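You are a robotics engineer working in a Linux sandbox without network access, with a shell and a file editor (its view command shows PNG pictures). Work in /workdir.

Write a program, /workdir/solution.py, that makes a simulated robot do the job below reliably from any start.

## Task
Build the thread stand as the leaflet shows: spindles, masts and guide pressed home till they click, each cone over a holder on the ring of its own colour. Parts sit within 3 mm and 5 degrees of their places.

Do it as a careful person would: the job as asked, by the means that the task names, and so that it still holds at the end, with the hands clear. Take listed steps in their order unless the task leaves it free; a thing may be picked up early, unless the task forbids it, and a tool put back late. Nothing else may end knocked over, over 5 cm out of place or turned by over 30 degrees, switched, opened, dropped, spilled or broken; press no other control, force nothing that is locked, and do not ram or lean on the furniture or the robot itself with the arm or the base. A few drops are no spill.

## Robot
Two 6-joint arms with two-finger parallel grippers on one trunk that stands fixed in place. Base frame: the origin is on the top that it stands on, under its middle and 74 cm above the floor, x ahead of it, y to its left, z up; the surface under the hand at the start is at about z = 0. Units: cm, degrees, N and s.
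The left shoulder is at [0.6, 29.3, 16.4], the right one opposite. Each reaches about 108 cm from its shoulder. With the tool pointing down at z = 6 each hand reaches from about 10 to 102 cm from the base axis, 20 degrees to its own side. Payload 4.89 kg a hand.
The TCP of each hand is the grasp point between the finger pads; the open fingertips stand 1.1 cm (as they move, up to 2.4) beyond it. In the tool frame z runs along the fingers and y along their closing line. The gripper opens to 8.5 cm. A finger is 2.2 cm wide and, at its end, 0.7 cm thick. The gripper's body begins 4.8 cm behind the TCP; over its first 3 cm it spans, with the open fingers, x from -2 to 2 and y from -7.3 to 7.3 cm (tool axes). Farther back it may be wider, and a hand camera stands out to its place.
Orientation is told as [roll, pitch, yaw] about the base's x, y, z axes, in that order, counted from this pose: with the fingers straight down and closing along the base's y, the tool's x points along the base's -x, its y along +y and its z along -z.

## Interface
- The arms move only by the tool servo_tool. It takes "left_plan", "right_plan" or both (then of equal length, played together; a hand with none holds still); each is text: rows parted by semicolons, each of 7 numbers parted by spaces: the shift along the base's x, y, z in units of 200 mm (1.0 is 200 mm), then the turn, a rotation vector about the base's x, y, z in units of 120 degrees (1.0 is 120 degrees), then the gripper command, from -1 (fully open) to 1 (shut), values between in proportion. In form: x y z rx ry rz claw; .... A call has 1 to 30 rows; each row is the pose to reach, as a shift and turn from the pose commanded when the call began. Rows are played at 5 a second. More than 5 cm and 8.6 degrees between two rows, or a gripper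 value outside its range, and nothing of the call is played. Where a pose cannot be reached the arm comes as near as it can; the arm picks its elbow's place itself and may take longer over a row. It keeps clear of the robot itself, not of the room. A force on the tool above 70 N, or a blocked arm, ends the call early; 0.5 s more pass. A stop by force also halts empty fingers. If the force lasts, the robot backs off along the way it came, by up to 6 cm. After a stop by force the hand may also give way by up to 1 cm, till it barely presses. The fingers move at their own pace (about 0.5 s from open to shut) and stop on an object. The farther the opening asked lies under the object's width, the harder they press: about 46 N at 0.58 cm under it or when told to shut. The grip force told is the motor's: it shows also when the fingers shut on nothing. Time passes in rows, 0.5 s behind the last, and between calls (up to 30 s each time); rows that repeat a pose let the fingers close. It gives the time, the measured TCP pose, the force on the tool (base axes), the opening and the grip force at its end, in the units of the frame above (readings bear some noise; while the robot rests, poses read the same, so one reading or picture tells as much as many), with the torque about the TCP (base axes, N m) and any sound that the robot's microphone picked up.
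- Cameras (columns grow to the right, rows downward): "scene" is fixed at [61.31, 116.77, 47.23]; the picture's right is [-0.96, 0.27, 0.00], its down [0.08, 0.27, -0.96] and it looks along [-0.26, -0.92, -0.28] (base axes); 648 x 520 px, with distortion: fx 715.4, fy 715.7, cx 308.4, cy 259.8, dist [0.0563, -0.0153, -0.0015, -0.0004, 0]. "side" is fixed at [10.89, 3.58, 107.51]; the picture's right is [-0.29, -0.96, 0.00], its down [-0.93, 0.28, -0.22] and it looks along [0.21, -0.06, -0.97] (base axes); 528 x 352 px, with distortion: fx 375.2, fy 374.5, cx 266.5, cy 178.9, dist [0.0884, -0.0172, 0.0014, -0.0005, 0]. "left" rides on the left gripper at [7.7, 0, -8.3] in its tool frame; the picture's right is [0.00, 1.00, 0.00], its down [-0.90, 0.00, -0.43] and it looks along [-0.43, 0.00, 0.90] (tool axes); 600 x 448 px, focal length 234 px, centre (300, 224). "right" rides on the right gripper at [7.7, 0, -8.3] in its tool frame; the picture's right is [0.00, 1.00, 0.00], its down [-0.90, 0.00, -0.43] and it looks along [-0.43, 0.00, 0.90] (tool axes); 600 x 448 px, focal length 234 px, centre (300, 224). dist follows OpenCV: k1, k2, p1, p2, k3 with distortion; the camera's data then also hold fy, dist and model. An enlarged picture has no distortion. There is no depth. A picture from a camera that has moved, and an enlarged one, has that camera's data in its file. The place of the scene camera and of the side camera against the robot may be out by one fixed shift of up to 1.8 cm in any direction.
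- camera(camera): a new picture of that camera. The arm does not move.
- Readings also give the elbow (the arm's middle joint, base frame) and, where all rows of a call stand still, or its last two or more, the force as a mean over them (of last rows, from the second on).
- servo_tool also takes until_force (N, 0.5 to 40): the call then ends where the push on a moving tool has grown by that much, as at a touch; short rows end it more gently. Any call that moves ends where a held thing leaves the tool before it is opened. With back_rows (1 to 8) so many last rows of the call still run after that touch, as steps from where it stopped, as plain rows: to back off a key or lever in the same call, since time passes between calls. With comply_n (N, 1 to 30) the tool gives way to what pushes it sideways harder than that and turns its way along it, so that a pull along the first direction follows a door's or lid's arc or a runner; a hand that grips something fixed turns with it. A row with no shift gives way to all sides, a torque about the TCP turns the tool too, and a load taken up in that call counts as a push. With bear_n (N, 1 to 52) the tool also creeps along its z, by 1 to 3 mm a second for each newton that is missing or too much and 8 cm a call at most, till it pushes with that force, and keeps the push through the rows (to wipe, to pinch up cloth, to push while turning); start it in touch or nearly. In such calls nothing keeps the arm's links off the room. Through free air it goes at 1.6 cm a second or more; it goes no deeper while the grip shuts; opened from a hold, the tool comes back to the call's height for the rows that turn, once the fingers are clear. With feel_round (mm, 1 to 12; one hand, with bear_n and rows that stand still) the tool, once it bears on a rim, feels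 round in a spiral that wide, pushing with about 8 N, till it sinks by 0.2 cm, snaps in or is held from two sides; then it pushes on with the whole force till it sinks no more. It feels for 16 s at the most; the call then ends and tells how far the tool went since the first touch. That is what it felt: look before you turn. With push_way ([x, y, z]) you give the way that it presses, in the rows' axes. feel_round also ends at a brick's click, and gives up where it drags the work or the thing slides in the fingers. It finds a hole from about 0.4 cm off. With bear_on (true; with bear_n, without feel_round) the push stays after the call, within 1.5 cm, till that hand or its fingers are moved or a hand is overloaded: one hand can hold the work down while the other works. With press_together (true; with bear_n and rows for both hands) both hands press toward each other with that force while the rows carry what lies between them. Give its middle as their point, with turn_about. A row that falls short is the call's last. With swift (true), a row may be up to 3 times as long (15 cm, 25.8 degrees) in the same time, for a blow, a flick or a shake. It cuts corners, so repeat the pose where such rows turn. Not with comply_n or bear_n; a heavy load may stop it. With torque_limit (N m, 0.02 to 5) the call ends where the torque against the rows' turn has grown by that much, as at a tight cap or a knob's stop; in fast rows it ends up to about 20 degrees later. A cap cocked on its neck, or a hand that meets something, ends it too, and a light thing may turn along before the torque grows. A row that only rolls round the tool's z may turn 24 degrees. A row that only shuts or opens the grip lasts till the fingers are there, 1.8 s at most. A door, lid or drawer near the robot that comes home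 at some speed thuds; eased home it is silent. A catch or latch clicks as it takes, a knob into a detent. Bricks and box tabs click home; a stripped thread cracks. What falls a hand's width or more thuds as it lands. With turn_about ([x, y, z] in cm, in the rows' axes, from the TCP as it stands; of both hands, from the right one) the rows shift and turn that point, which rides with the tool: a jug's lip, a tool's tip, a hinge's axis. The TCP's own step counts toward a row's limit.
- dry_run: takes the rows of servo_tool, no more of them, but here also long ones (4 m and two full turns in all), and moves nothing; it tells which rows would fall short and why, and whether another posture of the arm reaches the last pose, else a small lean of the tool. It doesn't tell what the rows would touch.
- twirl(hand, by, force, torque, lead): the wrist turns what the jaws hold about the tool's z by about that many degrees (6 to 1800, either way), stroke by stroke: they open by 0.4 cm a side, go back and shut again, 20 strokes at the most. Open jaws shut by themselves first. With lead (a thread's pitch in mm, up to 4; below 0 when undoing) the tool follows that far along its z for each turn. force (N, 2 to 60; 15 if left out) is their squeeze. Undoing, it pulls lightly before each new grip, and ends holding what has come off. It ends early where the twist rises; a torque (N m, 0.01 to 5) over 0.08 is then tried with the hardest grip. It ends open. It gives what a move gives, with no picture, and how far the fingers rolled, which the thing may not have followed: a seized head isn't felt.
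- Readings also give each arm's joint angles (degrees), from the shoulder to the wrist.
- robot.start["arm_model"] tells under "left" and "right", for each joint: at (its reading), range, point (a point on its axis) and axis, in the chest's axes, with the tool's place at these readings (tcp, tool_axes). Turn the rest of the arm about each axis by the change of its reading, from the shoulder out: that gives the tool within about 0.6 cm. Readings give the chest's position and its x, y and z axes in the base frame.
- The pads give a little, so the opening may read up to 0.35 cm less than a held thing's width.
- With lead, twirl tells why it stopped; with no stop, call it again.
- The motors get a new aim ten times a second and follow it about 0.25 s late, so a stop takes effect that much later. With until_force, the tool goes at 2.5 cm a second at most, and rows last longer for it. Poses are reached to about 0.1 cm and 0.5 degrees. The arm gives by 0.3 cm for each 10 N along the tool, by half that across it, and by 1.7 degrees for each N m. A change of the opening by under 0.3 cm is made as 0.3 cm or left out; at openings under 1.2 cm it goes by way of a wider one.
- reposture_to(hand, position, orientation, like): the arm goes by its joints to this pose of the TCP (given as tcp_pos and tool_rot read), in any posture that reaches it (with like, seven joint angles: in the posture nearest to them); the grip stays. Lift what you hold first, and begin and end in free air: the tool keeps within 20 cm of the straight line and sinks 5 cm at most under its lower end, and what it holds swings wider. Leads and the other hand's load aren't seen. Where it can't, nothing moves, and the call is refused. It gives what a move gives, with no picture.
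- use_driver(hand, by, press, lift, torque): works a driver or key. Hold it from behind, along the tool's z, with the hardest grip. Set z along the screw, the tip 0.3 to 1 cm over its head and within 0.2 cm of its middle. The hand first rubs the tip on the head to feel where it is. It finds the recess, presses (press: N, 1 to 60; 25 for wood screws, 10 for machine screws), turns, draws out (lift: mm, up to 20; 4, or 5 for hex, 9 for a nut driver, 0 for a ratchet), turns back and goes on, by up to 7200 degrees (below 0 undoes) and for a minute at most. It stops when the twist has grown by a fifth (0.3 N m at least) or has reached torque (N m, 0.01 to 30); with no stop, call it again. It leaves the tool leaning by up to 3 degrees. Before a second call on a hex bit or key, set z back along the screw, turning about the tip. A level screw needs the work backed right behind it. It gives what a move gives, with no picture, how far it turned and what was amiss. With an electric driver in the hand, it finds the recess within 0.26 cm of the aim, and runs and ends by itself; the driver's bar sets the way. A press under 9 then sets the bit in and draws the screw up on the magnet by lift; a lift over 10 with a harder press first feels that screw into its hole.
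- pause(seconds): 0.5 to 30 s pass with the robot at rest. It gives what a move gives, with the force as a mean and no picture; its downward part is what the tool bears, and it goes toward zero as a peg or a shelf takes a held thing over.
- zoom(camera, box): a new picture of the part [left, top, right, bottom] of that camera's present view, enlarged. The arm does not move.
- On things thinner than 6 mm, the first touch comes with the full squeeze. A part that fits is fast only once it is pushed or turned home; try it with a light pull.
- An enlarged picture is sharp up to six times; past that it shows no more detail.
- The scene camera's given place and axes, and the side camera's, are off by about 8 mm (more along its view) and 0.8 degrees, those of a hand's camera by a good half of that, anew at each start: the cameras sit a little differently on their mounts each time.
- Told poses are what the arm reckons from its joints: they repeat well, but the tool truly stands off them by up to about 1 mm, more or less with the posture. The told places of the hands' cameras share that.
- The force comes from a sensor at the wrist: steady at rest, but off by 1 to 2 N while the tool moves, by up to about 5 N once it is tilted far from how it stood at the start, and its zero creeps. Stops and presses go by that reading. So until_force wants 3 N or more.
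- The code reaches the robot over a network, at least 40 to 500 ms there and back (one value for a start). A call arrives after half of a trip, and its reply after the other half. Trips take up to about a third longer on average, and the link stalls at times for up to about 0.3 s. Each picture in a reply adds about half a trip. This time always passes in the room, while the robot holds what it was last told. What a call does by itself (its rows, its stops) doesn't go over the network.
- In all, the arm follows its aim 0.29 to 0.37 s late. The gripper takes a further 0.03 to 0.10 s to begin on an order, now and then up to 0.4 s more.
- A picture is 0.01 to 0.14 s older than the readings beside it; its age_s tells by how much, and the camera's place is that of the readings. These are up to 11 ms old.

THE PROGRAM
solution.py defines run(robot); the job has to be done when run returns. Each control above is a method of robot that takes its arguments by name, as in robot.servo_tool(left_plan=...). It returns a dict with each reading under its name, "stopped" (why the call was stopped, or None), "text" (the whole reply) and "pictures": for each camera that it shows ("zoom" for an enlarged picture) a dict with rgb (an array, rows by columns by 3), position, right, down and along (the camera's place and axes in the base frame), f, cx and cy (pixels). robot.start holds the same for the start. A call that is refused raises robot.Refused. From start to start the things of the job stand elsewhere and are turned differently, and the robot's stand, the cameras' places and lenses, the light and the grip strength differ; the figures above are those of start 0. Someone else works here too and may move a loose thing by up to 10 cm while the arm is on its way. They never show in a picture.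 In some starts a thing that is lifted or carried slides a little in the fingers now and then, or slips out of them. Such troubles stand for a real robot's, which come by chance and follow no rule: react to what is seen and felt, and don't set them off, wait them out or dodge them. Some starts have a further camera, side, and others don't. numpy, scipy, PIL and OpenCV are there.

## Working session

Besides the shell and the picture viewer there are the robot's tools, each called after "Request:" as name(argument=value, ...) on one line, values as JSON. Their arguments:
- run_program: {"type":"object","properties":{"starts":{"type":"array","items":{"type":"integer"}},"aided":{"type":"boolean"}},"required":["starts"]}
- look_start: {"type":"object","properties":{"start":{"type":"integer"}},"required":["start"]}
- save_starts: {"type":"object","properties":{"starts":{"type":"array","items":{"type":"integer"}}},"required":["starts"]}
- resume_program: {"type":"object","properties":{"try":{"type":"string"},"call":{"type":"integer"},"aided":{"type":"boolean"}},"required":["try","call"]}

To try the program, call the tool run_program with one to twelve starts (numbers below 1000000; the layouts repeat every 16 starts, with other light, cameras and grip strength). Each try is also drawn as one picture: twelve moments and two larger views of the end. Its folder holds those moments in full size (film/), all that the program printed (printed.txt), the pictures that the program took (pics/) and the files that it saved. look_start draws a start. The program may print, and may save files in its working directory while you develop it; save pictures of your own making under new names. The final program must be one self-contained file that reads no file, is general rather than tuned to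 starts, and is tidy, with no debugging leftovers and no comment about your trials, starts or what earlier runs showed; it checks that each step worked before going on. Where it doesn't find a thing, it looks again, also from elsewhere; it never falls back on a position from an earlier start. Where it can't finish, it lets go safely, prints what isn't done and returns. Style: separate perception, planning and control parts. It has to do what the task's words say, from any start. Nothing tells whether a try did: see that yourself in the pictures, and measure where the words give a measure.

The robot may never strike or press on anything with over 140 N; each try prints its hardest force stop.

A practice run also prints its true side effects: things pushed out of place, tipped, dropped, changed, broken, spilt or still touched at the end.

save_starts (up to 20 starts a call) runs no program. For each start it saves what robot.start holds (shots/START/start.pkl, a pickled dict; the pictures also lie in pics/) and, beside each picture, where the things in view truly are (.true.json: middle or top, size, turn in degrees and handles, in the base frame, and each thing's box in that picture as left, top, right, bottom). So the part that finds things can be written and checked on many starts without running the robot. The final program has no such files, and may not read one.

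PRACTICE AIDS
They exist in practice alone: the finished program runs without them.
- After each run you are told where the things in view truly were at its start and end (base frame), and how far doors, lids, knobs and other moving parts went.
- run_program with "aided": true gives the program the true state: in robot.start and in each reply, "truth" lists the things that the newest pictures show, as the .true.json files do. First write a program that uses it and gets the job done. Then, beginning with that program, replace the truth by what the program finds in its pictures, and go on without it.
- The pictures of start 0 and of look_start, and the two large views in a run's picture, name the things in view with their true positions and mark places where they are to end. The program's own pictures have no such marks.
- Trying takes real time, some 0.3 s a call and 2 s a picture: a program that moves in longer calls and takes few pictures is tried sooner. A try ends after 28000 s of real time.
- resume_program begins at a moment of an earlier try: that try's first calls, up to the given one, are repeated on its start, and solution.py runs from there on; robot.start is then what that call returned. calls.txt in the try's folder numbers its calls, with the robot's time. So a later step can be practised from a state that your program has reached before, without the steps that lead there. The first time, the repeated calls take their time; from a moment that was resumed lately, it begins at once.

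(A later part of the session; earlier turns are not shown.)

```bash
cd /workdir && wc -l src/*.py && cat src/a_head.py src/b_models.py
```

```text
  106 src/a_head.py
  370 src/b_models.py
  367 src/c_perception.py
  534 src/d_planning.py
  226 src/e_control.py
  482 src/f_job.py
 2085 total
"""Builds the thread stand in the leaflet's order.

Spindles, cone holders, thick mast, cones, thin mast, guide. Each part is found
with the hand cameras by fitting an edge model, taken by the arm that reaches it
best, measured again in the fingers, set on its seat and checked there.

Lengths are in cm, angles in degrees, forces in N. A pose is a 4 x 4 matrix. A
part's own frame has its origin under its foot and z along its axis. A set of
balls is an array with rows (x, y, z, radius).
"""
from collections import Counter
from copy import copy
from dataclasses import dataclass, replace
from itertools import chain, islice, product, tee

import cv2
import numpy as np
from numpy.linalg import det, inv, norm
from scipy.spatial.distance import cdist
from scipy.spatial.transform import Rotation


# =============================================================================
# Geometry
# =============================================================================

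AHEAD, LEFT, UP = np.eye(3)
TOOL_DOWN = np.diag([-1.0, 1.0, -1.0])
NO_BALLS = np.zeros((0, 4))


def unit(vectors):
    return vectors / np.maximum(norm(vectors, axis=-1, keepdims=True), 1e-9)


def turn(axis, degrees=1.0):
    """Rotation matrix for the rotation vector axis * degrees."""
    return cv2.Rodrigues(np.radians(degrees) * np.asarray(axis, float))[0]


def turn_vector(axes):
    return Rotation.from_matrix(axes).as_rotvec(degrees=True)


def angle_between(a, b):
    return np.degrees(np.arccos(np.clip(a @ b, -1.0, 1.0)))


def make_pose(position=(0, 0, 0), axes=np.eye(3)):
    pose = np.eye(4)
    pose[:3, :3], pose[:3, 3] = axes, position
    return pose


def place(pose, points):
    return np.asarray(points) @ pose[:3, :3].T + pose[:3, 3]


def place_balls(pose, balls):
    return np.column_stack([place(pose, balls[:, :3]), balls[:, 3]])


def shifted(pose, shift):
    return make_pose(pose[:3, 3] + shift, pose[:3, :3])


def twisted(pose, twist, pivot):
    """The pose turned about a point by twist[3:] and shifted by twist[:3]."""
    axes = turn(twist[3:])
    return make_pose(pivot + twist[:3] - axes @ pivot, axes) @ pose


def twist_between(start, end, pivot):
    change = end @ inv(start)
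    return np.concatenate([place(change, pivot) - pivot, turn_vector(change[:3, :3])])


def levelled(pose):
    """The pose set flat on the bench."""
    return make_pose(pose[:3, 3] * (1, 1, 0), turn(UP, np.degrees(np.arctan2(pose[1, 0], pose[0, 0]))))


def spun_like(pose, other, is_round):
    """The pose of a round or square thing, spun about its axis to look the same and be nearest to another."""
    axes = inv(pose) @ other
    spin = np.degrees(np.arctan2(axes[1, 0] - axes[0, 1], axes[0, 0] + axes[1, 1]))
    return pose @ make_pose(axes=turn(UP, spin if is_round else 90 * round(spin / 90)))


def is_near(pose, other, shift, degrees):
    twist = twist_between(pose, other, pose[:3, 3])
    return norm(twist[:3]) < shift and norm(twist[3:]) < degrees


def ball_chain(start, end, radius, count):
    points = start + np.outer(np.arange(count) / (count - 1), np.subtract(end, start))
    return np.column_stack([points, np.full(count, radius)])


def gap(balls, others):
    """Least free space between two sets of balls."""
    if not len(balls) or not len(others):
        return np.inf
    return (cdist(balls[:, :3], others[:, :3]) - balls[:, 3:] - others[:, 3]).min()


# =============================================================================
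# What the things look like
# =============================================================================

HIDDEN, OUTLINE, CREASE = range(3)   # a rim shows never, in the outline, or whenever in view
COLOUR_HUES = {"red": (335, 374), "yellow": (30, 62), "green": (75, 165), "blue": (205, 255)}


def circle(radius, z, centre=(0, 0), count=40):
    angles = np.arange(count) * 2 * np.pi / count
    return np.column_stack([centre[0] + radius * np.cos(angles),
                            centre[1] + radius * np.sin(angles), np.full(count, z)])


def square(half, z, rounding):
    corner = circle(rounding, z, (half - rounding, half - rounding), 12)[:4]
    return np.vstack([corner @ turn(UP, 90 * k).T for k in range(4)])


class Shape:
    """Edge model of a rigid thing, made of convex solids and of lines on their end faces.

    An edge sample holds a point, its tangent and the normals of the two faces that
    meet there. Its shade is 1 if the inner side is the darker one, 0 if either may be.
    """

    def __init__(self):
        self.samples = np.zeros((0, 4, 3))
        self.crease = np.zeros(0, bool)
        self.shade = np.zeros(0)
        self.solids = []
        self.corners = np.zeros((0, 3))

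    def _add(self, samples, crease, shade):
        self.samples = np.concatenate([self.samples, samples])
        self.crease = np.concatenate([self.crease, np.broadcast_to(crease, len(samples))])
        self.shade = np.concatenate([self.shade, np.broadcast_to(shade, len(samples))])

    def _add_rim(self, loop, walls, cap, crease, shade, spacing):
        sides = np.roll(loop, -1, axis=0) - loop
        ends = np.cumsum(norm(sides, axis=1))
        along = np.arange(spacing / 2, ends[-1], spacing)
        index = np.searchsorted(ends, along)
        tangents = unit(sides[index])
        points = loop[index] + sides[index] - tangents * (ends[index] - along)[:, None]
        caps = np.broadcast_to(cap, points.shape)
        self._add(np.stack([points, tangents, walls[index], caps], axis=1), crease, shade)

    def solid(self, low, high, rims=(OUTLINE, OUTLINE), shade=0, spacing=0.25):
        """Adds the convex solid between two loops."""
        walls = unit(np.cross(np.roll(low, -1, axis=0) - low, high - low))
        axis = unit(high.mean(axis=0) - low.mean(axis=0))
        for loop, cap, rim in ((low, -axis, rims[0]), (high, axis, rims[1])):
            if rim != HIDDEN:
                self._add_rim(loop, walls, cap, rim == CREASE, shade, spacing)
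        count = round(norm(high[0] - low[0]) / spacing)
        for k in range(count):
            points = low + (high - low) * (k + 0.5) / count
            self._add(np.stack([points, unit(high - low), walls, np.roll(walls, 1, axis=0)], axis=1),
                      False, shade)
        self.solids.append((np.vstack([walls, axis, -axis]),
                            np.append((walls * low).sum(axis=1), [axis @ high[0], -axis @ low[0]])))
        self.corners = np.vstack([self.corners, low, high])
        return self

    def line(self, loop, shade=1, spacing=0.25, face=UP):
        """Adds a closed line on an end face: a printed ring or the mouth of a hole."""
        self._add_rim(loop, np.broadcast_to(face, loop.shape), face, True, shade * face[2], spacing)
        return self

    def join(self, other, pose, with_edges=True):
        """Adds another shape that stands at this pose."""
        if with_edges:
            samples = other.samples @ pose[:3, :3].T
            samples[:, 0] += pose[:3, 3]
            self._add(samples, other.crease, other.shade)
        for normals, offsets in other.solids:
            normals = normals @ pose[:3, :3].T
            self.solids.append((normals, offsets + normals @ pose[:3, 3]))
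        self.corners = np.vstack([self.corners, place(pose, other.corners)])
        return self

    def edges(self, eye):
        """Points, tangents, outward directions and shades of the edges that an eye sees."""
        facing = np.einsum("nfk,nk->nf", self.samples[:, 2:], eye - self.samples[:, 0]) > 0
        index = np.flatnonzero(np.where(self.crease, facing.any(axis=1), facing[:, 0] != facing[:, 1]))
        for normals, offsets in self.solids:
            start = self.samples[index, 0] + 0.01 * self.samples[index, 2:].sum(axis=1)
            slope = (eye - start) @ normals.T + 1e-12
            crossing = (offsets - start @ normals.T) / slope
            enters = np.where(slope < 0, crossing, 0).max(axis=1, initial=0)
            leaves = np.where(slope > 0, crossing, 1).min(axis=1, initial=1)
            index = index[enters >= leaves]
        points, tangents, walls, caps = self.samples[index].transpose(1, 0, 2)
        outward = np.where(facing[index].all(axis=1)[:, None], caps, walls + caps)
        flat = (walls == caps).all(axis=1)
        outward[flat] = np.cross(tangents[flat], caps[flat])
        return points, tangents, outward, self.shade[index]


RING_CENTRES = np.array([[4.8, 4.8, 0], [-4.8, 4.8, 0], [-4.8, -4.8, 0], [4.8, -4.8, 0]])
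PLATE_HALF, PLATE_TOP, MAT_TOP, SPOKE_HEIGHT = 8.6, 1.4, 0.8, 1.12
SOCKET_BALLS = np.array([(x, y, 1.5, 1.2) for x, y, _ in RING_CENTRES] + [(0, 0, 2.3, 1.8)])


def base_shape():
    shape = Shape()
    for centre in RING_CENTRES:
        shape.line(circle(3.19, PLATE_TOP, centre), spacing=0.35)
        shape.solid(circle(1.0, PLATE_TOP, centre, 20), circle(1.0, 2.5, centre, 20), spacing=0.5)
    shape.solid(square(1.32, PLATE_TOP, 0.3), square(1.32, 3.5, 0.3), (HIDDEN, HIDDEN), spacing=9)
    shape.line(square(0.93, 3.6, 0.02), spacing=0.5)
    shape.corners = np.vstack([shape.corners, square(PLATE_HALF, 0, 2.0)])
    return shape


def spindle_shape():
    return (Shape()
            .solid(circle(0.3, 0), circle(0.4, 0.12), spacing=0.08)
            .solid(circle(0.4, 0.12), circle(0.4, 6.6), (HIDDEN, HIDDEN))
            .solid(circle(0.402, 6.6), circle(0.402, 7.0), (CREASE, CREASE), 1, 0.07)
            .solid(circle(0.4, 7.0), circle(0.4, 8.05), (HIDDEN, HIDDEN), spacing=0.15)
            .solid(circle(0.4, 8.05), circle(0.31, 8.2), (HIDDEN, CREASE), spacing=0.09))


def holder_shape():
    return (Shape()
            .solid(circle(1.8, 0), circle(1.78, 0.15), (OUTLINE, HIDDEN), spacing=0.15)
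            .solid(circle(1.78, 0.15), circle(1.3, 3.6), (HIDDEN, OUTLINE), shade=1, spacing=0.15)
            .line(circle(1.3, 3.6), shade=0, spacing=0.4)
            .line(circle(0.46, 3.6), shade=0, spacing=0.08)
            .line(circle(0.6, 0), shade=0, spacing=0.1, face=-UP))


def thick_mast_shape():
    return (Shape()
            .solid(square(0.7, 0, 0.05), square(0.8, 0.12, 0.1), spacing=0.1)
            .solid(square(0.8, 0.12, 0.1), square(0.8, 10.0, 0.1), (HIDDEN, HIDDEN), spacing=0.3)
            .solid(square(1.075, 10.0, 0.17), square(1.075, 12.4, 0.17), shade=1, spacing=0.12)
            .line(square(0.75, 12.4, 0.02), spacing=0.25))


def thin_mast_shape():
    return (Shape()
            .solid(square(0.5, 0, 0.05), square(0.6, 0.12, 0.1), spacing=0.1)
            .solid(square(0.6, 0.12, 0.1), square(0.6, 9.8, 0.1), (HIDDEN, HIDDEN), spacing=0.3)
            .solid(square(0.8, 9.8, 0.2), square(0.8, 10.4, 0.2), (CREASE, CREASE), spacing=0.1)
            .solid(square(0.4, 10.4, 0.08), square(0.4, 11.6, 0.08), (HIDDEN, HIDDEN), spacing=0.15)
            .solid(square(0.4, 11.6, 0.08), square(0.3, 11.8, 0.05), spacing=0.12))


def cone_shape():
    return (Shape()
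            .solid(circle(2.8, 0), circle(2.8, 0.25))
            .solid(circle(2.7, 0.65), circle(1.9, 8.86))
            .solid(circle(1.9, 8.86), circle(1.3, 9.0), (HIDDEN, HIDDEN), spacing=9)
            .solid(circle(1.25, 9.0), circle(1.07, 10.2), (CREASE, OUTLINE), spacing=0.15)
            .line(circle(0.83, 10.2), spacing=0.15))


def guide_shape():
    shape = (Shape()
             .solid(square(1.2, 0, 0.3), square(1.2, 2.92, 0.3), (CREASE, OUTLINE), spacing=0.15)
             .solid(square(1.2, 2.92, 0.3), square(1.02, 3.14, 0.2), (HIDDEN, OUTLINE), spacing=0.15)
             .line(square(0.43, 0, 0.02), spacing=0.08, face=-UP))
    for centre in RING_CENTRES:
        shape.solid(circle(0.58, 1.02, centre, 16), circle(0.58, 1.24, centre, 16), (HIDDEN, CREASE),
                    spacing=0.15)
        shape.line(circle(0.58, 1.02, centre, 16), shade=0, spacing=0.15, face=-UP)
        shape.line(circle(0.245, 1.24, centre, 16), shade=0, spacing=0.2)
        spoke = make_pose(SPOKE_HEIGHT * UP, np.column_stack([np.cross(UP, unit(centre)), UP, unit(centre)]))
        shape.solid(place(spoke, circle(0.13, 1.7, count=12)), place(spoke, circle(0.13, 6.2, count=12)),
                    (HIDDEN, HIDDEN), spacing=0.6)
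    return shape


class Cup(Shape):
    """A rod together with the wooden cup that it stands in; the balls are those of the cup alone."""

    def __init__(self, rod, rim, height):
        super().__init__()
        self.join(rod, np.eye(4)).solid(rim, rim + height * UP, (OUTLINE, CREASE), spacing=0.3)
        inset = rim[:, 0].max() - 0.6
        self.balls = np.array([(x, y, height - 0.6, 0.9) for x, y in product((-inset, inset), repeat=2)])


def axis_balls(*heights_and_radii):
    return np.array([(0, 0, z, radius) for z, radius in heights_and_radii], float)


def stances(tilts, spins=(0,)):
    """Orientations with each (tilt, number of directions) and each spin about the own axis."""
    return [turn(UP, 360 * k / count) @ turn(LEFT, tilt) @ turn(UP, spin)
            for tilt, count in tilts for k in range(count) for spin in spins]


@dataclass(frozen=True, eq=False)
class Cue:
    """A blob or a bar by which a thing catches the eye, and how the thing may rest if it is there."""
    height: float          # of its middle, on the thing's axis
    stances: list
    slack: float           # how far off its middle may be seen
    radius: float = 0.0    # half its width
    surround: float = 0.0  # how far from its middle the background begins
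    tone: tuple = None     # weights on log red, green and blue that make a blob bright
    in_cup: Cup = None
    floor: float = 0.5     # loose parts rest on the bench or on a thin mat
    proof: float = 0.6     # the edge support with which a single view shows the thing to be there


@dataclass(frozen=True)
class Grip:
    """A place at which the fingers can hold a part."""
    height: float         # on the part's axis, down to which the fingertips reach
    width: float
    play: float = 2.0     # by how much the fingers open wider to pass the part
    askew: bool = False   # the fingers do not meet the part squarely, so that it turns as they shut

    @property
    def gape(self):
        return self.width + self.play


@dataclass(frozen=True, eq=False)
class Kind:
    name: str
    shape: Shape
    balls: np.ndarray
    at_first: Cue        # how it stands before it is touched
    astray: tuple = ()   # cues for all the ways in which it may come to rest
    grips: tuple = ()    # the best first
    mouth: float = 0.0   # height of its foot when it first can meet its seat
    home: float = 0.0    # height of its foot when it sits
    steady: float = -1   # from up to this tilt it settles on its foot; below 0 if it cannot stand alone
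    is_round: bool = False
    clicks: bool = False

    @property
    def length(self):
        return self.shape.corners[:, 2].max()

    @property
    def middle(self):
        return self.length / 2 * UP


DARK, WHITE, WOODEN = (-0.33, -0.33, -0.33), (-0.3, 0, 1.2), (1, 0, -1)
UPRIGHT = [(0, 1), (4, 8), (8, 14), (12, 20)]
LYING = [(89, 120), (78, 72), (99, 72)]
SQUARE_SPINS = range(0, 90, 18)
NARROW = 0.8      # the play of a grip in a tight place
CONE_TOPS = 9.5   # what falls onto the stand may stay lying at this height


def base_kind():
    plate = [(x, y, 0, 1.0) for x, y in product(np.linspace(-7.7, 7.7, 13), repeat=2)]
    return Kind("base", base_shape(), np.vstack([plate, SOCKET_BALLS]),
                Cue(PLATE_TOP, stances([(0, 1)], range(0, 90, 3)), 5.0, floor=0.0))


def spindle_kind():
    in_cup = Cue(0.8, stances(UPRIGHT + [(16, 26)]), 0.5, 0.8, 2.2, WOODEN,
                 Cup(spindle_shape(), circle(1.0, 0), 1.0), MAT_TOP)
    jammed = replace(in_cup, height=0.4, stances=stances([(20, 36), (27, 48)]), in_cup=None, floor=MAT_TOP + 0.5)
    fallen = Cue(4.1, stances(LYING + [(66, 40), (112, 40)]), 1.3, 0.4, 3.0)
    return Kind("spindle", spindle_shape(), ball_chain(0.4 * UP, 7.8 * UP, 0.55, 12),
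                in_cup, (fallen, in_cup, jammed),
                (Grip(4.8, 0.8), *(Grip(height, 0.8, NARROW) for height in (4.8, 6.2, 3.2, 1.6, 0.0))),
                mouth=2.6, home=1.4, is_round=True, clicks=True)


def holder_kind():
    upright = Cue(1.8, stances([(0, 1), (10, 6), (20, 12)]), 1.6, 1.3, 3.2, DARK)
    toppled = stances([(55, 18), (80, 24), (98, 36), (115, 24), (165, 8), (180, 1)])
    return Kind("cone holder", holder_shape(), axis_balls((1.0, 2.0), (2.6, 1.6)),
                upright, (replace(upright, stances=upright.stances + toppled),),
                (Grip(1.3, 3.2), Grip(1.3, 3.2, NARROW)), mouth=9.6, home=2.6, steady=25, is_round=True)


def thick_mast_kind():
    in_cup = Cue(0.8, stances(UPRIGHT, SQUARE_SPINS), 1.1, 1.2, 2.8, WOODEN,
                 Cup(thick_mast_shape(), square(1.35, 0, 0.3), 1.5), MAT_TOP)
    fallen = Cue(6.2, stances(LYING), 1.8, 0.9, 3.0)
    on_end = Cue(11.2, stances([(0, 1), (7, 8), (14, 16), (22, 20), (31, 24)], SQUARE_SPINS), 1.2, 0.9, 2.6, DARK)
    return Kind("thick mast", thick_mast_shape(),
                np.vstack([ball_chain(0.9 * UP, 9 * UP, 1.15, 7), axis_balls((11.2, 1.7))]),
                in_cup, (fallen, on_end, in_cup),
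                (Grip(9.1, 2.2), Grip(10.2, 2.2, NARROW), *(Grip(height, 1.6, NARROW) for height in (5.5, 3.0, 0.0))),
                mouth=3.6, home=1.4, steady=0, clicks=True)


def cone_kind():
    upright = Cue(4.4, stances([(0, 1), (6, 6), (12, 12), (18, 18)]), 1.8, proof=0.5)
    toppled = stances([(32, 24), (48, 30), (66, 36), (84, 40), (95, 60), (106, 40), (125, 30)])
    anyhow = replace(upright, stances=upright.stances + toppled)
    return Kind("cone", cone_shape(), axis_balls((1.3, 3.0), (3.5, 2.6), (5.7, 2.4), (7.8, 2.2), (9.2, 1.4)),
                upright, (anyhow, replace(anyhow, floor=CONE_TOPS)),
                (Grip(5.3, 4.4, 2.2), Grip(6.8, 4.1, NARROW), Grip(2.0, 5.0)),
                mouth=9.6, home=1.4, steady=12, is_round=True)


def thin_mast_kind():
    in_cup = Cue(0.8, stances(UPRIGHT, SQUARE_SPINS), 1.0, 1.2, 2.8, WOODEN,
                 Cup(thin_mast_shape(), square(1.15, 0, 0.3), 1.5), MAT_TOP)
    fallen = Cue(5.9, stances(LYING), 1.8, 0.68, 3.0)
    on_end = Cue(10.1, stances([(0, 1), (7, 8), (14, 16), (22, 20), (31, 24)], SQUARE_SPINS), 1.2, 0.5, 1.6, WHITE)
    return Kind("thin mast", thin_mast_shape(),
                np.vstack([ball_chain(0.7 * UP, 11.1 * UP, 0.9, 10), axis_balls((10.1, 1.15))]),
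                in_cup, (fallen, on_end, in_cup),
                (Grip(7.8, 1.6), Grip(9.4, 1.6, NARROW), *(Grip(height, 1.2, NARROW) for height in (5.0, 2.8, 0.0))),
                mouth=13.8, home=11.4, steady=0, clicks=True)


def guide_kind():
    spokes = [ball_chain(0.4 * centre + 1.1 * UP, centre + 1.1 * UP, 0.65, 5) for centre in RING_CENTRES]
    upright = Cue(2.4, stances([(0, 1), (14, 8)], range(0, 90, 4)), 1.2, 0.9, 2.8, WHITE, proof=0.47)
    anyhow = replace(upright, height=1.6, slack=2.2,
                     stances=stances([(0, 1), (16, 8), (34, 14), (164, 8), (180, 1)], range(0, 90, 5)))
    return Kind("guide", guide_shape(), np.vstack([axis_balls((1.6, 1.9)), *spokes]),
                upright, (anyhow, replace(anyhow, floor=CONE_TOPS)),
                (Grip(1.4, 2.4),), mouth=23.2, home=21.8, steady=55, clicks=True)


BASE, SPINDLE, HOLDER, CONE, GUIDE = base_kind(), spindle_kind(), holder_kind(), cone_kind(), guide_kind()
THICK_MAST, THIN_MAST = thick_mast_kind(), thin_mast_kind()
LEAFLET_ORDER = (SPINDLE, HOLDER, THICK_MAST, CONE, THIN_MAST, GUIDE)
SEARCH_ORDER = (SPINDLE, CONE, THICK_MAST, THIN_MAST, HOLDER, GUIDE)
ON_RINGS = (SPINDLE, HOLDER, CONE)
RODS = (SPINDLE, THICK_MAST, THIN_MAST)


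def seat_cue(kind):
    """How a part stands that has fallen into or over a seat of its kind."""
    poses = stances(UPRIGHT + [(17, 24), (23, 30)]) if kind.is_round else stances(UPRIGHT[:2], range(0, 90, 6))
    return Cue(0.0, poses, 0.6, floor=kind.home)


@dataclass(eq=False)
class Part:
    """A thing and where it is."""
    kind: Kind
    pose: np.ndarray
    colour: str = None
    in_cup: Cup = None

    @property
    def middle(self):
        return place(self.pose, self.kind.middle)

    @property
    def tilt(self):
        return angle_between(self.pose[:3, 2], UP)

    @property
    def lies(self):
        return self.tilt > 55 and not self.is_upside_down

    @property
    def is_upside_down(self):
        return self.tilt > 135

    @property
    def balls(self):
        return place_balls(self.pose, self.kind.balls)

    @property
    def corners(self):
        return place(self.pose, self.kind.shape.corners)
```

```bash
cd /workdir && cat src/d_planning.py
```

```text
# =============================================================================
# Planning
# =============================================================================

UPPER_ARM, FOREARM, WRIST_LINK, WRIST_OFFSET, HAND_LENGTH = 42.5, 39.2, 10.0, 13.4, 24.2
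COLUMN_BALLS, UPPER_BALLS = 5, 19   # how many of an arm's balls reach up to its shoulder, and to its elbow
WIDE_OPEN = 8.5
CAMERA_PLACE = np.array([7.7, 0, -8.3])
PAD_HALF_LENGTH, PAD_HALF_WIDTH = 1.9, 1.1
POST = np.vstack([[(1, y, z, 5.5) for y, z in product((-1.5, 1.5), (2, 8))],
                  ball_chain((-1.5, 0, 12), (-20, 0, 66), 3.5, 14)])
CRUISE_HEIGHT = 12.5   # nothing swings lower, since a cone may have been set down in the way
HOVER = 3.0            # a part is measured this far over the mouth of its seat
LIFT = 2.5             # a part is first lifted straight up by this much, out of its cup
RETREAT = 10.0         # the fingers draw back this far from a part that they have put down
ROW_SHIFT, ROW_TURN = 4.0, 7.2
LEANS = [0] + [sign * lean for lean in (*range(15, 85, 10), 90, 110, 120, 130, 145) for sign in (-1, 1)]
HAND_STANCES = stances([(0, 1), (15, 6), (30, 12), (45, 16), (60, 18)], range(0, 360, 15))
REGRASP_COST, ODD_GRIP_COST = 110, 12   # costs are counted like degrees of lean

# The room round the rack, from the middle of its row of spindles.
TO_SIDE_WALL, TO_BACK_WALL, TO_EASEL, TO_EASEL_END, EASEL_TOP = 32.0, 39.5, 19.3, 50.5, 26.5
EASEL_NORMAL = unit(np.array([-26.0, 0, 16.7]))
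TIGHTEST_ROOM = make_pose((29.5, -24.5, 0))   # the arms keep to this until the rack has been seen


def hand_axes(yaw, pitch=0.0):
    return turn(UP, yaw) @ turn(LEFT, pitch) @ TOOL_DOWN


def fingertip(opening):
    """How far the fingertips stand beyond the TCP."""
    return np.sqrt(5.7 ** 2 - (opening / 2 - 0.6) ** 2) - 3.3


def pad_balls(opening):
    tip = [(x, 0.4, -0.42, 0.45) for x in (-0.7, 0, 0.7)]
    shank = [(x, 0.7, -back, 0.75) for x, back in product((-0.5, 0.5), (1.4, 2.35, 3.3))]
    half = np.array(tip + shank) + (0, opening / 2, fingertip(opening), 0)
    return np.vstack([half, half * (1, -1, 1, 1)])


def body_balls(opening):
    half = np.array([(0, 1.8 + 0.5 * opening, fingertip(opening) - 5.1, 1.6), (0, 3 + 0.3 * opening, -5, 1.9),
                     (0, 4.2 + 0.12 * opening, -7, 2.2), (0, 1.5, -7, 2.3), (0, 4, -9.5, 2.5),
                     (8.3, 0.8, -10.3, 2.6), (5.5, 1, -12.5, 2.2), (-4.2, 0.8, -11, 2.4)])
    return np.vstack([half, half * (1, -1, 1, 1), ball_chain(-11.5 * UP, -26.5 * UP, 4.4, 5)])


class Arm:
    """Geometry of the left (side 1) or right (side -1) arm.

    A posture holds its heading, the wrist's reach, the TCP's height and the three wrist angles.
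    """

    def __init__(self, side):
        self.side = side
        self.shoulder = np.array([6.0, 42.0 * side, 16.4])

    def posture(self, tool):
        x, y, _ = place(tool, -HAND_LENGTH * UP) - self.shoulder
        reach = np.sqrt(max(x * x + y * y - WRIST_OFFSET ** 2, 0))
        heading = np.degrees(np.arctan2(y, x) + np.arctan2(self.side * WRIST_OFFSET, reach))
        axes = turn(UP, -heading) @ tool[:3, :3] @ TOOL_DOWN
        angles = np.arctan2([axes[0, 2], -axes[1, 2], axes[1, 0]], [axes[2, 2], norm(axes[1, :2]), axes[1, 1]])
        return np.array([heading, reach, tool[2, 3], *np.degrees(angles)])

    def tool(self, posture):
        heading, reach, height, pitch, bank, roll = posture
        axes = turn(UP, heading) @ turn(LEFT, pitch) @ turn(AHEAD, bank) @ hand_axes(roll)
        wrist = self.shoulder + turn(UP, heading) @ (reach, -self.side * WRIST_OFFSET, 0)
        return make_pose([*(wrist + HAND_LENGTH * axes[:, 2])[:2], height], axes)

    def outward(self, tool):
        return turn(UP, self.posture(tool)[0])[:, 0]

    def links(self, tool):
        """Balls of the arm up to the forearm, balls of the wrist, and the least way left in a joint."""
        heading, reach, _, pitch, bank, roll = self.posture(tool)
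        frame = make_pose(self.shoulder, turn(UP, heading))
        inward = -self.side * LEFT
        wrist = place(inv(frame) @ tool, -HAND_LENGTH * UP)
        end = wrist - WRIST_LINK * turn(LEFT, pitch)[:, 0] - WRIST_OFFSET * inward
        bend = np.arccos(np.clip((end @ end - UPPER_ARM ** 2 - FOREARM ** 2) / (2 * UPPER_ARM * FOREARM), -1, 1))
        lift = np.arctan2(end[0], end[2]) - np.arctan2(FOREARM * np.sin(bend), UPPER_ARM + FOREARM * np.cos(bend))
        lift, bend = np.degrees([lift, bend])
        elbow = UPPER_ARM * turn(LEFT, lift)[:, 2]
        leeway = min(reach - 8, bend - 15, 161 - bend, lift + 85, lift + bend - pitch + 55, 260 - lift - bend + pitch,
                     66 - abs(bank), 171 - abs(roll), 130 - abs(heading))
        arm = np.vstack([axis_balls((-15, 7.6)), ball_chain(-10 * UP, 1.5 * UP, 6.3, 4),
                         ball_chain(4 * inward, 15.8 * inward, 6.3, 4),
                         ball_chain(13.8 * inward, elbow + 13.8 * inward, 5.4, 10),
                         ball_chain(elbow + 1.5 * inward, elbow + 15 * inward, 6.1, 4),
                         ball_chain(elbow + 0.7 * inward, end + 0.7 * inward, 4.3, 10)])
        joints = np.vstack([ball_chain(end - 1.3 * inward, end + WRIST_OFFSET * inward, 4.4, 5),
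                            ball_chain(end + WRIST_OFFSET * inward, wrist, 4.8, 3)])
        return place_balls(frame, arm), place_balls(frame, joints), leeway

    def balls(self, tool, opening):
        hand = np.vstack([pad_balls(opening), body_balls(opening)])
        return np.vstack([*self.links(tool)[:2], place_balls(tool, hand)])

    def swing(self, start, goal):
        """Poses that lead round the arm's own column from one pose to another."""
        first, last = self.posture(start), self.posture(goal)
        return in_rows(lambda share: self.tool(first + share * (last - first)), ROW_SHIFT)


def in_rows(pose_at, step):
    """Poses along a path, near enough to each other to be played as rows."""
    probes = [pose_at(share) for share in np.linspace(0, 1, 7)]
    twists = np.array([twist_between(a, b, a[:3, 3]) for a, b in zip(probes, probes[1:])])
    count = 1 + int(6 * max(norm(twists[:, :3], axis=1).max() / step, norm(twists[:, 3:], axis=1).max() / ROW_TURN))
    return [pose_at((k + 1) / count) for k in range(count)]


def straight(start, goal, step=ROW_SHIFT):
    twist = twist_between(start, goal, start[:3, 3])
    return in_rows(lambda share: twisted(start, share * twist, start[:3, 3]), step)


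@dataclass(eq=False)
class Seat:
    """A place on the stand for one part."""
    kind: Kind
    offset: np.ndarray
    colour: str = None
    filled: bool = False

    def takes(self, part):
        return part.kind is self.kind and part.colour in (None, self.colour)

    def __str__(self):
        return self.kind.name + (f" on the {self.colour} ring" if self.colour else "")


class Bench:
    """What is known of the stand, the loose parts and the room."""

    def __init__(self):
        self.base = None
        self.seats = []
        self.loose = []
        self.doubtful_seats = []   # free seats into which a lost part may have fallen
        self.empty_cups = NO_BALLS
        self.rack = TIGHTEST_ROOM

    def lay_out_seats(self, ring_colours):
        for kind in LEAFLET_ORDER:
            places = zip(RING_CENTRES, ring_colours) if kind in ON_RINGS else [(np.zeros(3), None)]
            self.seats += [Seat(kind, centre + kind.home * UP, colour) for centre, colour in places]

    def free_seats(self, kind):
        return [seat for seat in self.seats if seat.kind is kind and not seat.filled]

    def seated(self, seat):
        return Part(seat.kind, self.base @ make_pose(seat.offset), seat.colour if seat.kind is CONE else None)

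    def goal(self, part):
        """The part as it will sit on the next seat that takes it."""
        return self.seated(min((seat for seat in self.seats if seat.takes(part)), key=lambda seat: seat.filled))

    def stand_shape(self):
        """The stand as built so far. Parts that sit with play only hide what lies behind them."""
        shape = Shape().join(BASE.shape, np.eye(4))
        for seat in self.seats:
            if seat.filled:
                shape.join(seat.kind.shape, make_pose(seat.offset), with_edges=seat.kind.clicks)
        return shape

    def loose_balls(self, but=None):
        return np.vstack([NO_BALLS] + [part.balls for part in self.loose if part is not but])

    def part_balls(self, but=None):
        return np.vstack([self.loose_balls(but)] + [self.seated(seat).balls for seat in self.seats if seat.filled])

    def view_blockers(self, but=None):
        return np.vstack([self.part_balls(but), place_balls(self.base, SOCKET_BALLS)])

    def fixed_balls(self):
        base = NO_BALLS if self.base is None else place_balls(self.base, BASE.balls)
        cups = [place_balls(part.pose, part.in_cup.balls) for part in self.loose if part.in_cup]
        seated = [self.seated(seat).balls for seat in self.seats if seat.filled or seat in self.doubtful_seats]
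        return np.vstack([base, self.empty_cups, *cups, *seated])

    def balls(self, but=None):
        return np.vstack([self.fixed_balls(), self.loose_balls(but)])

    def has_room_for(self, part):
        """Whether a part can be there: neither in the bench nor in a known part."""
        return part.corners[:, 2].min() > -0.8 and gap(part.balls, self.loose_balls()) > -1.4 * part.balls[:, 3].min()

    def take(self, part):
        self.loose.remove(part)
        if part.in_cup:
            self.empty_cups = np.vstack([self.empty_cups, place_balls(part.pose, part.in_cup.balls)])

    def off_plate(self, point):
        """How far a point lies beside the plate; below zero if it is over it."""
        return abs(place(inv(self.base), point)[:2]).max() - PLATE_HALF

    def locate_rack(self):
        """Places the room by the row of spindles, once all of them have been seen standing in it."""
        feet = np.array([part.pose[:3, 3] for part in self.loose if part.kind is SPINDLE]).reshape(-1, 3)
        if len(feet) == len(RING_CENTRES) and np.ptp(feet[:, 0]) < 3:
            yaw = -np.degrees(np.polyfit(feet[:, 1], feet[:, 0], 1)[0])
            self.rack = make_pose(feet.mean(axis=0) * (1, 1, 0), turn(UP, yaw))

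    def missing(self):
        """Kinds and colours of the parts that are needed but not known, the most striking first."""
        needed = Counter((seat.kind, self.seated(seat).colour) for seat in self.seats if not seat.filled)
        known = Counter((part.kind, part.colour) for part in self.loose)
        return sorted(needed - known, key=lambda wanted: SEARCH_ORDER.index(wanted[0]))


def room_gaps(rack, balls):
    """Free space between each ball and the walls and the leaflet's easel."""
    points = place(inv(rack), balls[:, :3])
    x, y, z = points.T
    easel = np.max([(points - TO_EASEL * AHEAD) @ EASEL_NORMAL, y - TO_EASEL_END, z - EASEL_TOP], axis=0)
    return np.min([y + TO_SIDE_WALL, TO_BACK_WALL - x, easel], axis=0) - balls[:, 3]


@dataclass
class Space:
    """The free space of one arm."""
    arm: Arm
    things: np.ndarray
    other_arm: np.ndarray
    rack: np.ndarray

    def clearance(self, tool, opening, load=NO_BALLS):
        """Least free space round the arm at this pose, less a margin from walls, robot and joint stops."""
        arm, wrist, leeway = self.arm.links(tool)
        body = place_balls(tool, body_balls(opening))
        hand = np.vstack([body, place_balls(tool, pad_balls(opening))])
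        load = place_balls(tool, load)
        whole = np.vstack([arm, wrist, hand, load])
        floor = min((balls[:, 2] - balls[:, 3]).min() for balls in (body, wrist))
        itself = min(gap(hand, arm) - 2.7, gap(wrist, arm[:UPPER_BALLS]) - 3.7, gap(load, arm) - 2.6,
                     gap(whole, POST) - 1.8, gap(whole, self.other_arm) - 3.0)
        things = min(gap(np.vstack([hand, load]), self.things),
                     gap(np.vstack([arm[COLUMN_BALLS:], wrist]), self.things) - 1.8)
        return min(things, 4 * itself, leeway / 2, room_gaps(self.rack, whole).min() - 0.7, floor - PLATE_TOP)

    def least_clearance(self, poses, opening):
        least = np.inf
        for pose in poses:
            if least > 0:
                least = min(least, self.clearance(pose, opening))
        return least

    def is_clear(self, poses, opening, load, least):
        return all(self.clearance(pose, opening, load) >= least for pose in poses)

    def way_up(self, pose, opening, load, height):
        """The end of a clear straight way that brings hand and load to this height, or None."""
        balls = place_balls(pose, np.vstack([pad_balls(opening), body_balls(opening), load]))
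        rise = max(0.0, height - (balls[:, 2] - balls[:, 3]).min())
        least = min(0.2, self.clearance(pose, opening, load) - 0.4)
        outward = self.arm.outward(pose)
        for way in (UP, UP - 2 * pose[:3, 2], 2 * UP + outward, UP + outward, UP + 2 * outward):
            top = shifted(pose, way * rise / way[2])
            if self.is_clear(straight(pose, top, 1.5), opening, load, least):
                return top
        return None

    def route(self, start, goal, openings, load=NO_BALLS):
        """Legs of a clear way (up, across and down), or None. The opening changes after the first leg."""
        opening = openings[1]
        if self.clearance(goal, opening, load) < 0:
            return None
        hand = np.vstack([pad_balls(opening), body_balls(opening), load])
        for height in CRUISE_HEIGHT + np.array([0, 4, 8, 13, 18, 24]):
            out, over = self.way_up(start, openings[0], load, height), self.way_up(goal, opening, load, height)
            if out is None or over is None:
                return None
            across = self.arm.swing(out, over)
            least = min(0.5, *(self.clearance(pose, opening, load) - 0.3 for pose in (out, over)))
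            if (all(gap(place_balls(pose, hand), self.things) > 2.0 for pose in across)
                    and self.is_clear(across, opening, load, least)):
                return [straight(start, out, 3.0), across, straight(over, goal, 3.0)]
        return None


def tightness(clearance):
    """Cost of a pose that leaves little room."""
    return np.inf if clearance < 0.05 else 30 / min(clearance + 0.2, 2.0) - 15


def plumbed(part):
    """The part's pose, set upright if it nearly is, and rolled onto a side if it lies."""
    if part.lies:
        roll = np.degrees(np.arctan2(part.pose[2, 1], part.pose[2, 0]))
        return part.pose @ make_pose(axes=turn(UP, (roll + 45) % 90 - 45))
    if part.tilt > 6:
        return part.pose
    twist = np.concatenate([np.zeros(3), np.degrees(np.cross(part.pose[:3, 2], UP))])
    return twisted(part.pose, twist, place(part.pose, part.kind.grips[0].height * UP))


def spins(is_round):
    return range(0, 360, 15 if is_round else 90)


def grasp(part, grip, axes):
    """The tool pose with these axes that grips a part, with the fingertips clear of what it rests on."""
    pose = plumbed(part)
    tips_to_pads = abs(pose[:3, 2] @ axes) @ (0.9, 0.0, PAD_HALF_LENGTH)
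    pads = place(pose, (grip.height + (-tips_to_pads if part.is_upside_down else tips_to_pads)) * UP)
    tool = make_pose(pads + (PAD_HALF_LENGTH - fingertip(grip.width)) * axes[:, 2], axes)
    tips = place(tool, [(x * PAD_HALF_WIDTH, y * (grip.gape / 2 + 0.7), fingertip(grip.width))
                        for x, y in product((-1, 1), repeat=2)])
    floor = part.corners[:, 2].min()
    if part.lies:
        floor = max(floor, place(part.pose, (grip.height + 1.2) * UP)[2] - grip.width / 2)
    tool = shifted(tool, max(0.0, floor + 0.1 - tips[:, 2].min()) * UP)
    return shifted(tool, np.mean(flanks(part, tool)) * axes[:, 1]) if grip.askew else tool


def flanks(part, tool):
    """Where on their closing line the two pads first meet a part."""
    x, y, _ = place(inv(tool) @ part.pose, part.kind.shape.samples[:, 0]).T
    between = y[abs(x) < PAD_HALF_WIDTH]
    return between.min(initial=0), between.max(initial=0)


def grasps(part, grip, lean):
    """The grasps round a part's axis, leaning about their closing line, that come from above and close nearly level."""
    frame = plumbed(part)[:3, :3]
    turned = [frame @ hand_axes(spin, lean) for spin in spins(part.kind.is_round and not part.lies)]
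    return [grasp(part, grip, axes) for axes in turned
            if axes[2, 2] < -0.25 and abs(axes[2, 1]) < (0.3 if part.kind.is_round else 0.6)]


def nearest_grasp(part, grip, tool):
    """The grasp of a part, as it now lies, that is most like this one."""
    if grip.askew:
        return grasp(part, grip, tool[:3, :3])
    frame = plumbed(part)[:3, :3]
    axes = frame.T @ tool[:3, :3] @ TOOL_DOWN
    spin, lean = np.degrees(np.arctan2([-axes[0, 1], -axes[2, 0]], [axes[1, 1], axes[2, 2]]))
    if part.lies or not part.kind.is_round:
        spin = 90 * round(spin / 90)
    return grasp(part, grip, frame @ hand_axes(spin, lean))


def stand_off(part, tool):
    """The pose above a grasp at which the fingertips are well clear of the part."""
    depth = part.corners[:, 2].max() - place(tool, fingertip(0.0) * UP)[2]
    return shifted(tool, (depth + 2.5) * UP)


def room_to_grasp(space, part, grip, tool):
    return space.least_clearance([tool, *straight(tool, stand_off(part, tool), 2.5)], grip.gape)


def over_seat(kind, tool, height=HOVER):
    """The pose that holds a part this far over the mouth of its seat, from the one that seats it."""
    return shifted(tool, (kind.mouth - kind.home + height) * UP)


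def seatings(space, seated, in_hand, gape):
    """(cost, tool pose) for each way to hold a part on its seat, the best first."""
    options = []
    for spin in spins(seated.kind.is_round):
        tool = seated.pose @ make_pose(axes=turn(UP, spin)) @ inv(in_hand)
        room = space.least_clearance([tool, over_seat(seated.kind, tool)], gape)
        options.append((tightness(room) + 4 * (1 + tool[0, 0]), tool))
    return sorted((option for option in options if option[0] < np.inf), key=lambda option: option[0])


def nearest_seating(seated, tool, in_hand):
    """The tool pose that seats a held part with the least turn about its axis."""
    return spun_like(seated.pose, tool @ in_hand, seated.kind.is_round) @ inv(in_hand)


def put_down_pitches(held, gape):
    """(tilt of the part, pitch of the hand) for the ways to rest a held part on the bench, the most upright first."""
    if abs(held.pose[1, 2]) > 0.4:
        return [(90, 0.0)]
    upright = np.degrees(np.arctan2(held.pose[0, 2], -held.pose[2, 2]))
    ways = []
    for tilt in (0, 12, -12, 25, -25, 55, -55, 75, -75, 90, -90):
        tool = make_pose(axes=hand_axes(0, upright + tilt))
        body = place_balls(tool, body_balls(gape))
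        headroom = (body[:, 2] - body[:, 3]).min() - place(tool, held.corners)[:, 2].min()
        if (abs(tilt) <= held.kind.steady or abs(tilt) == 90) and abs(upright + tilt) < 80 and headroom > PLATE_TOP:
            ways.append((abs(tilt), upright + tilt))
    return ways or [(180, 0.0)]


def priced_grasps(space, part, seated, grip, lean):
    """(cost, tool pose) for the grasps of this kind that an arm can make.

    Those with which the part cannot be seated cost much, and more still if it cannot be stood up either.
    """
    options = []
    for tool in grasps(part, grip, lean):
        _, reach, *_, roll = space.arm.posture(tool)
        cost = tightness(room_to_grasp(space, part, grip, tool))
        if cost < np.inf:
            options.append((cost + 60 * abs(tool[2, 1]) + 0.06 * abs(roll) + 0.1 * abs(reach - 35), tool))
    if not options:
        return []
    held = replace(part, pose=inv(options[0][1]) @ plumbed(part))
    ways_to_seat = seatings(space, seated, held.pose, grip.gape)
    if ways_to_seat:
        onward, slant = ways_to_seat[0][0], abs(lean)
    else:
        onward, slant = REGRASP_COST + 50 * (put_down_pitches(held, grip.gape)[0][0] // 90), 0
    return [(cost + onward + max(slant, angle_between(tool[:3, 2], -UP)), tool) for cost, tool in options]


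def grasp_options(space, part, seated, limit=np.inf):
    """Yields (cost, tool pose, grip) for the grasps that cost less than the limit, the best first."""
    families = [(ODD_GRIP_COST * rank + min(abs(lean), REGRASP_COST), rank, lean)
                for rank in range(len(part.kind.grips)) for lean in LEANS]
    options = []
    for least, rank, lean in sorted(family for family in families if family[0] < limit):
        while options and options[0][0] < least:
            yield options.pop(0)
        grip = part.kind.grips[rank]
        options += [(cost + ODD_GRIP_COST * rank, tool, grip)
                    for cost, tool in priced_grasps(space, part, seated, grip, lean)]
        options.sort(key=lambda option: option[0])
    yield from (option for option in options if option[0] < limit)


def askew_options(space, part, _seated, limit):
    """Like `grasp_options`, for grasps that are only good for lifting a part out of a tight place."""
    options = []
    for stance, grip in product(HAND_STANCES, part.kind.grips):
        axes = stance @ TOOL_DOWN
        both_pads_meet_it = abs(axes[2, 1]) * (grip.width + 1.1) < grip.width / 2 - 0.2
        excess = np.ptp(flanks(part, grasp(part, grip, axes))) - grip.width if both_pads_meet_it else np.inf
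        if excess < 1.5:
            cost = 40 * excess + 60 * abs(axes[2, 1]) + 1.6 / grip.width * angle_between(axes[:, 2], -UP)
            options.append((cost, axes, replace(grip, play=max(excess, 0) + NARROW, askew=True)))
    for cost, axes, grip in sorted((option for option in options if option[0] < limit), key=lambda option: option[0]):
        tool = grasp(part, grip, axes)
        if room_to_grasp(space, part, grip, tool) > 0.1:
            yield cost, tool, grip


def best_grasp(space, start, part, options, tried):
    """The first of these grasp options that has a way in and out and is unlike the tried ones, or None."""
    for cost, tool, grip in options:
        load = place_balls(inv(tool) @ part.pose, part.kind.balls)
        if (not any(is_near(tool, other, 1.2, 15.0) for other in tried)
                and space.way_up(shifted(tool, LIFT * UP), grip.width, load, CRUISE_HEIGHT + 4) is not None
                and space.route(start, stand_off(part, tool), (grip.gape, grip.gape))):
            return cost, tool, grip
    return None


def blocking_parts(space, bench, part):
    """The loose parts that block the grasp which would be the best without them."""
    for _, tool, grip in grasp_options(replace(space, things=bench.fixed_balls()), part, bench.goal(part)):
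        return [other for other in bench.loose
                if other is not part and room_to_grasp(replace(space, things=other.balls), part, grip, tool) < 0.05]
    return []


def free_spots(space):
    """Spots on the bench that have room round them and are easy for this arm, the best first."""
    places = np.array(list(product(range(16, 48, 5), range(-40, 41, 5), [1.0], [0.0])))
    room = np.minimum([gap(spot[None], np.vstack([space.things, POST])) for spot in places],
                      room_gaps(space.rack, places))
    remoteness = norm(places[:, :2] - (34, 20 * space.arm.side), axis=1)
    return places[np.argsort(0.12 * remoteness - np.minimum(room, 10))[:24], :3]


def retreat(tool):
    """The pose to which the fingers draw back from a part; they dip, so that it slides off if it leans on them."""
    return twisted(tool, np.append(-RETREAT * tool[:3, 2], 35 * np.cross(UP, tool[:3, 2])), tool[:3, 3])


def put_down_poses(space, held, gape):
    """Tool poses that stand a held part on a free spot of the bench or, failing that, lay it there."""
    rolls = sorted(range(-160, 161, 40), key=abs)
    for (_, pitch), spot, roll in product(put_down_pitches(held, gape), free_spots(space), rolls):
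        axes = hand_axes(space.arm.posture(make_pose(spot, TOOL_DOWN))[0] + roll, pitch)
        tool = make_pose([*(spot - axes @ held.middle)[:2], -(held.corners @ axes[2]).min()], axes)
        if space.clearance(tool, gape, held.balls) > 0 and space.clearance(retreat(tool), gape) > 0:
            yield tool


def is_handy(space, part, seated):
    """Whether a part that is let go like this will stand up, or can be taken to its seat as it lies."""
    return round(part.tilt) <= part.kind.steady or any(grasp_options(space, part, seated, REGRASP_COST))


def viewing_pose(target, height, yaw, pitch):
    """Tool pose at this height from which the hand's camera has a point in the clear."""
    axes = hand_axes(yaw, pitch)
    eye, sight = axes @ CAMERA_PLACE, axes @ (-0.3, 0, 1)
    return make_pose(target - eye - sight * (target[2] - height - eye[2]) / sight[2], axes)


def calibration_poses(arm, base):
    return [viewing_pose(base[:3, 3], 20, yaw * arm.side, pitch)
            for yaw, pitch in ((-115, -15), (-55, 25), (10, -15), (80, 10))]


def lookouts(arm):
    """Poses from which a hand looks over its side of the bench, the most telling first."""
    return [viewing_pose(np.array([x, y * arm.side, 0]), height, yaw * arm.side, pitch)
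            for x, y, height, yaw, pitch in ((28, 29, 29, 0, 5), (16, 26, 28, -45, 30), (44, 14, 30, -20, 20),
                                             (22, 40, 26, -10, 30), (46, 36, 28, 0, 25), (16, 8, 28, -30, 30))]


def close_lookouts(arm, point):
    """For each of several directions, the poses from which a hand looks at a place, the nearest first."""
    return [[viewing_pose(point * (1, 1, 0), height, yaw * arm.side, pitch) for height in (20, 26, 32)]
            for yaw, pitch in ((-20, 15), (-100, -15), (0, 45), (70, -10), (0, -15), (-90, 45))]


def second_lookouts(space, point, eye):
    """Yields those of the close lookouts that are free and see a point from another side than this eye."""
    for poses in close_lookouts(space.arm, point):
        poses = [pose for pose in poses if space.clearance(pose, WIDE_OPEN) > 0
                 and angle_between(unit(place(pose, CAMERA_PLACE) - point), unit(eye - point)) > 22]
        if poses:
            yield poses


def watch_poses(arm, base):
    """Poses from which an idle hand watches the stand from its own side, the best first."""
    x, y, _ = np.zeros(3) if base is None else base[:3, 3]
    return [make_pose((max(x, 35), y + arm.side * distance, 35), hand_axes(-90 * arm.side, -15))
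            for distance in (34, 31, 28, 25, 22)]
```

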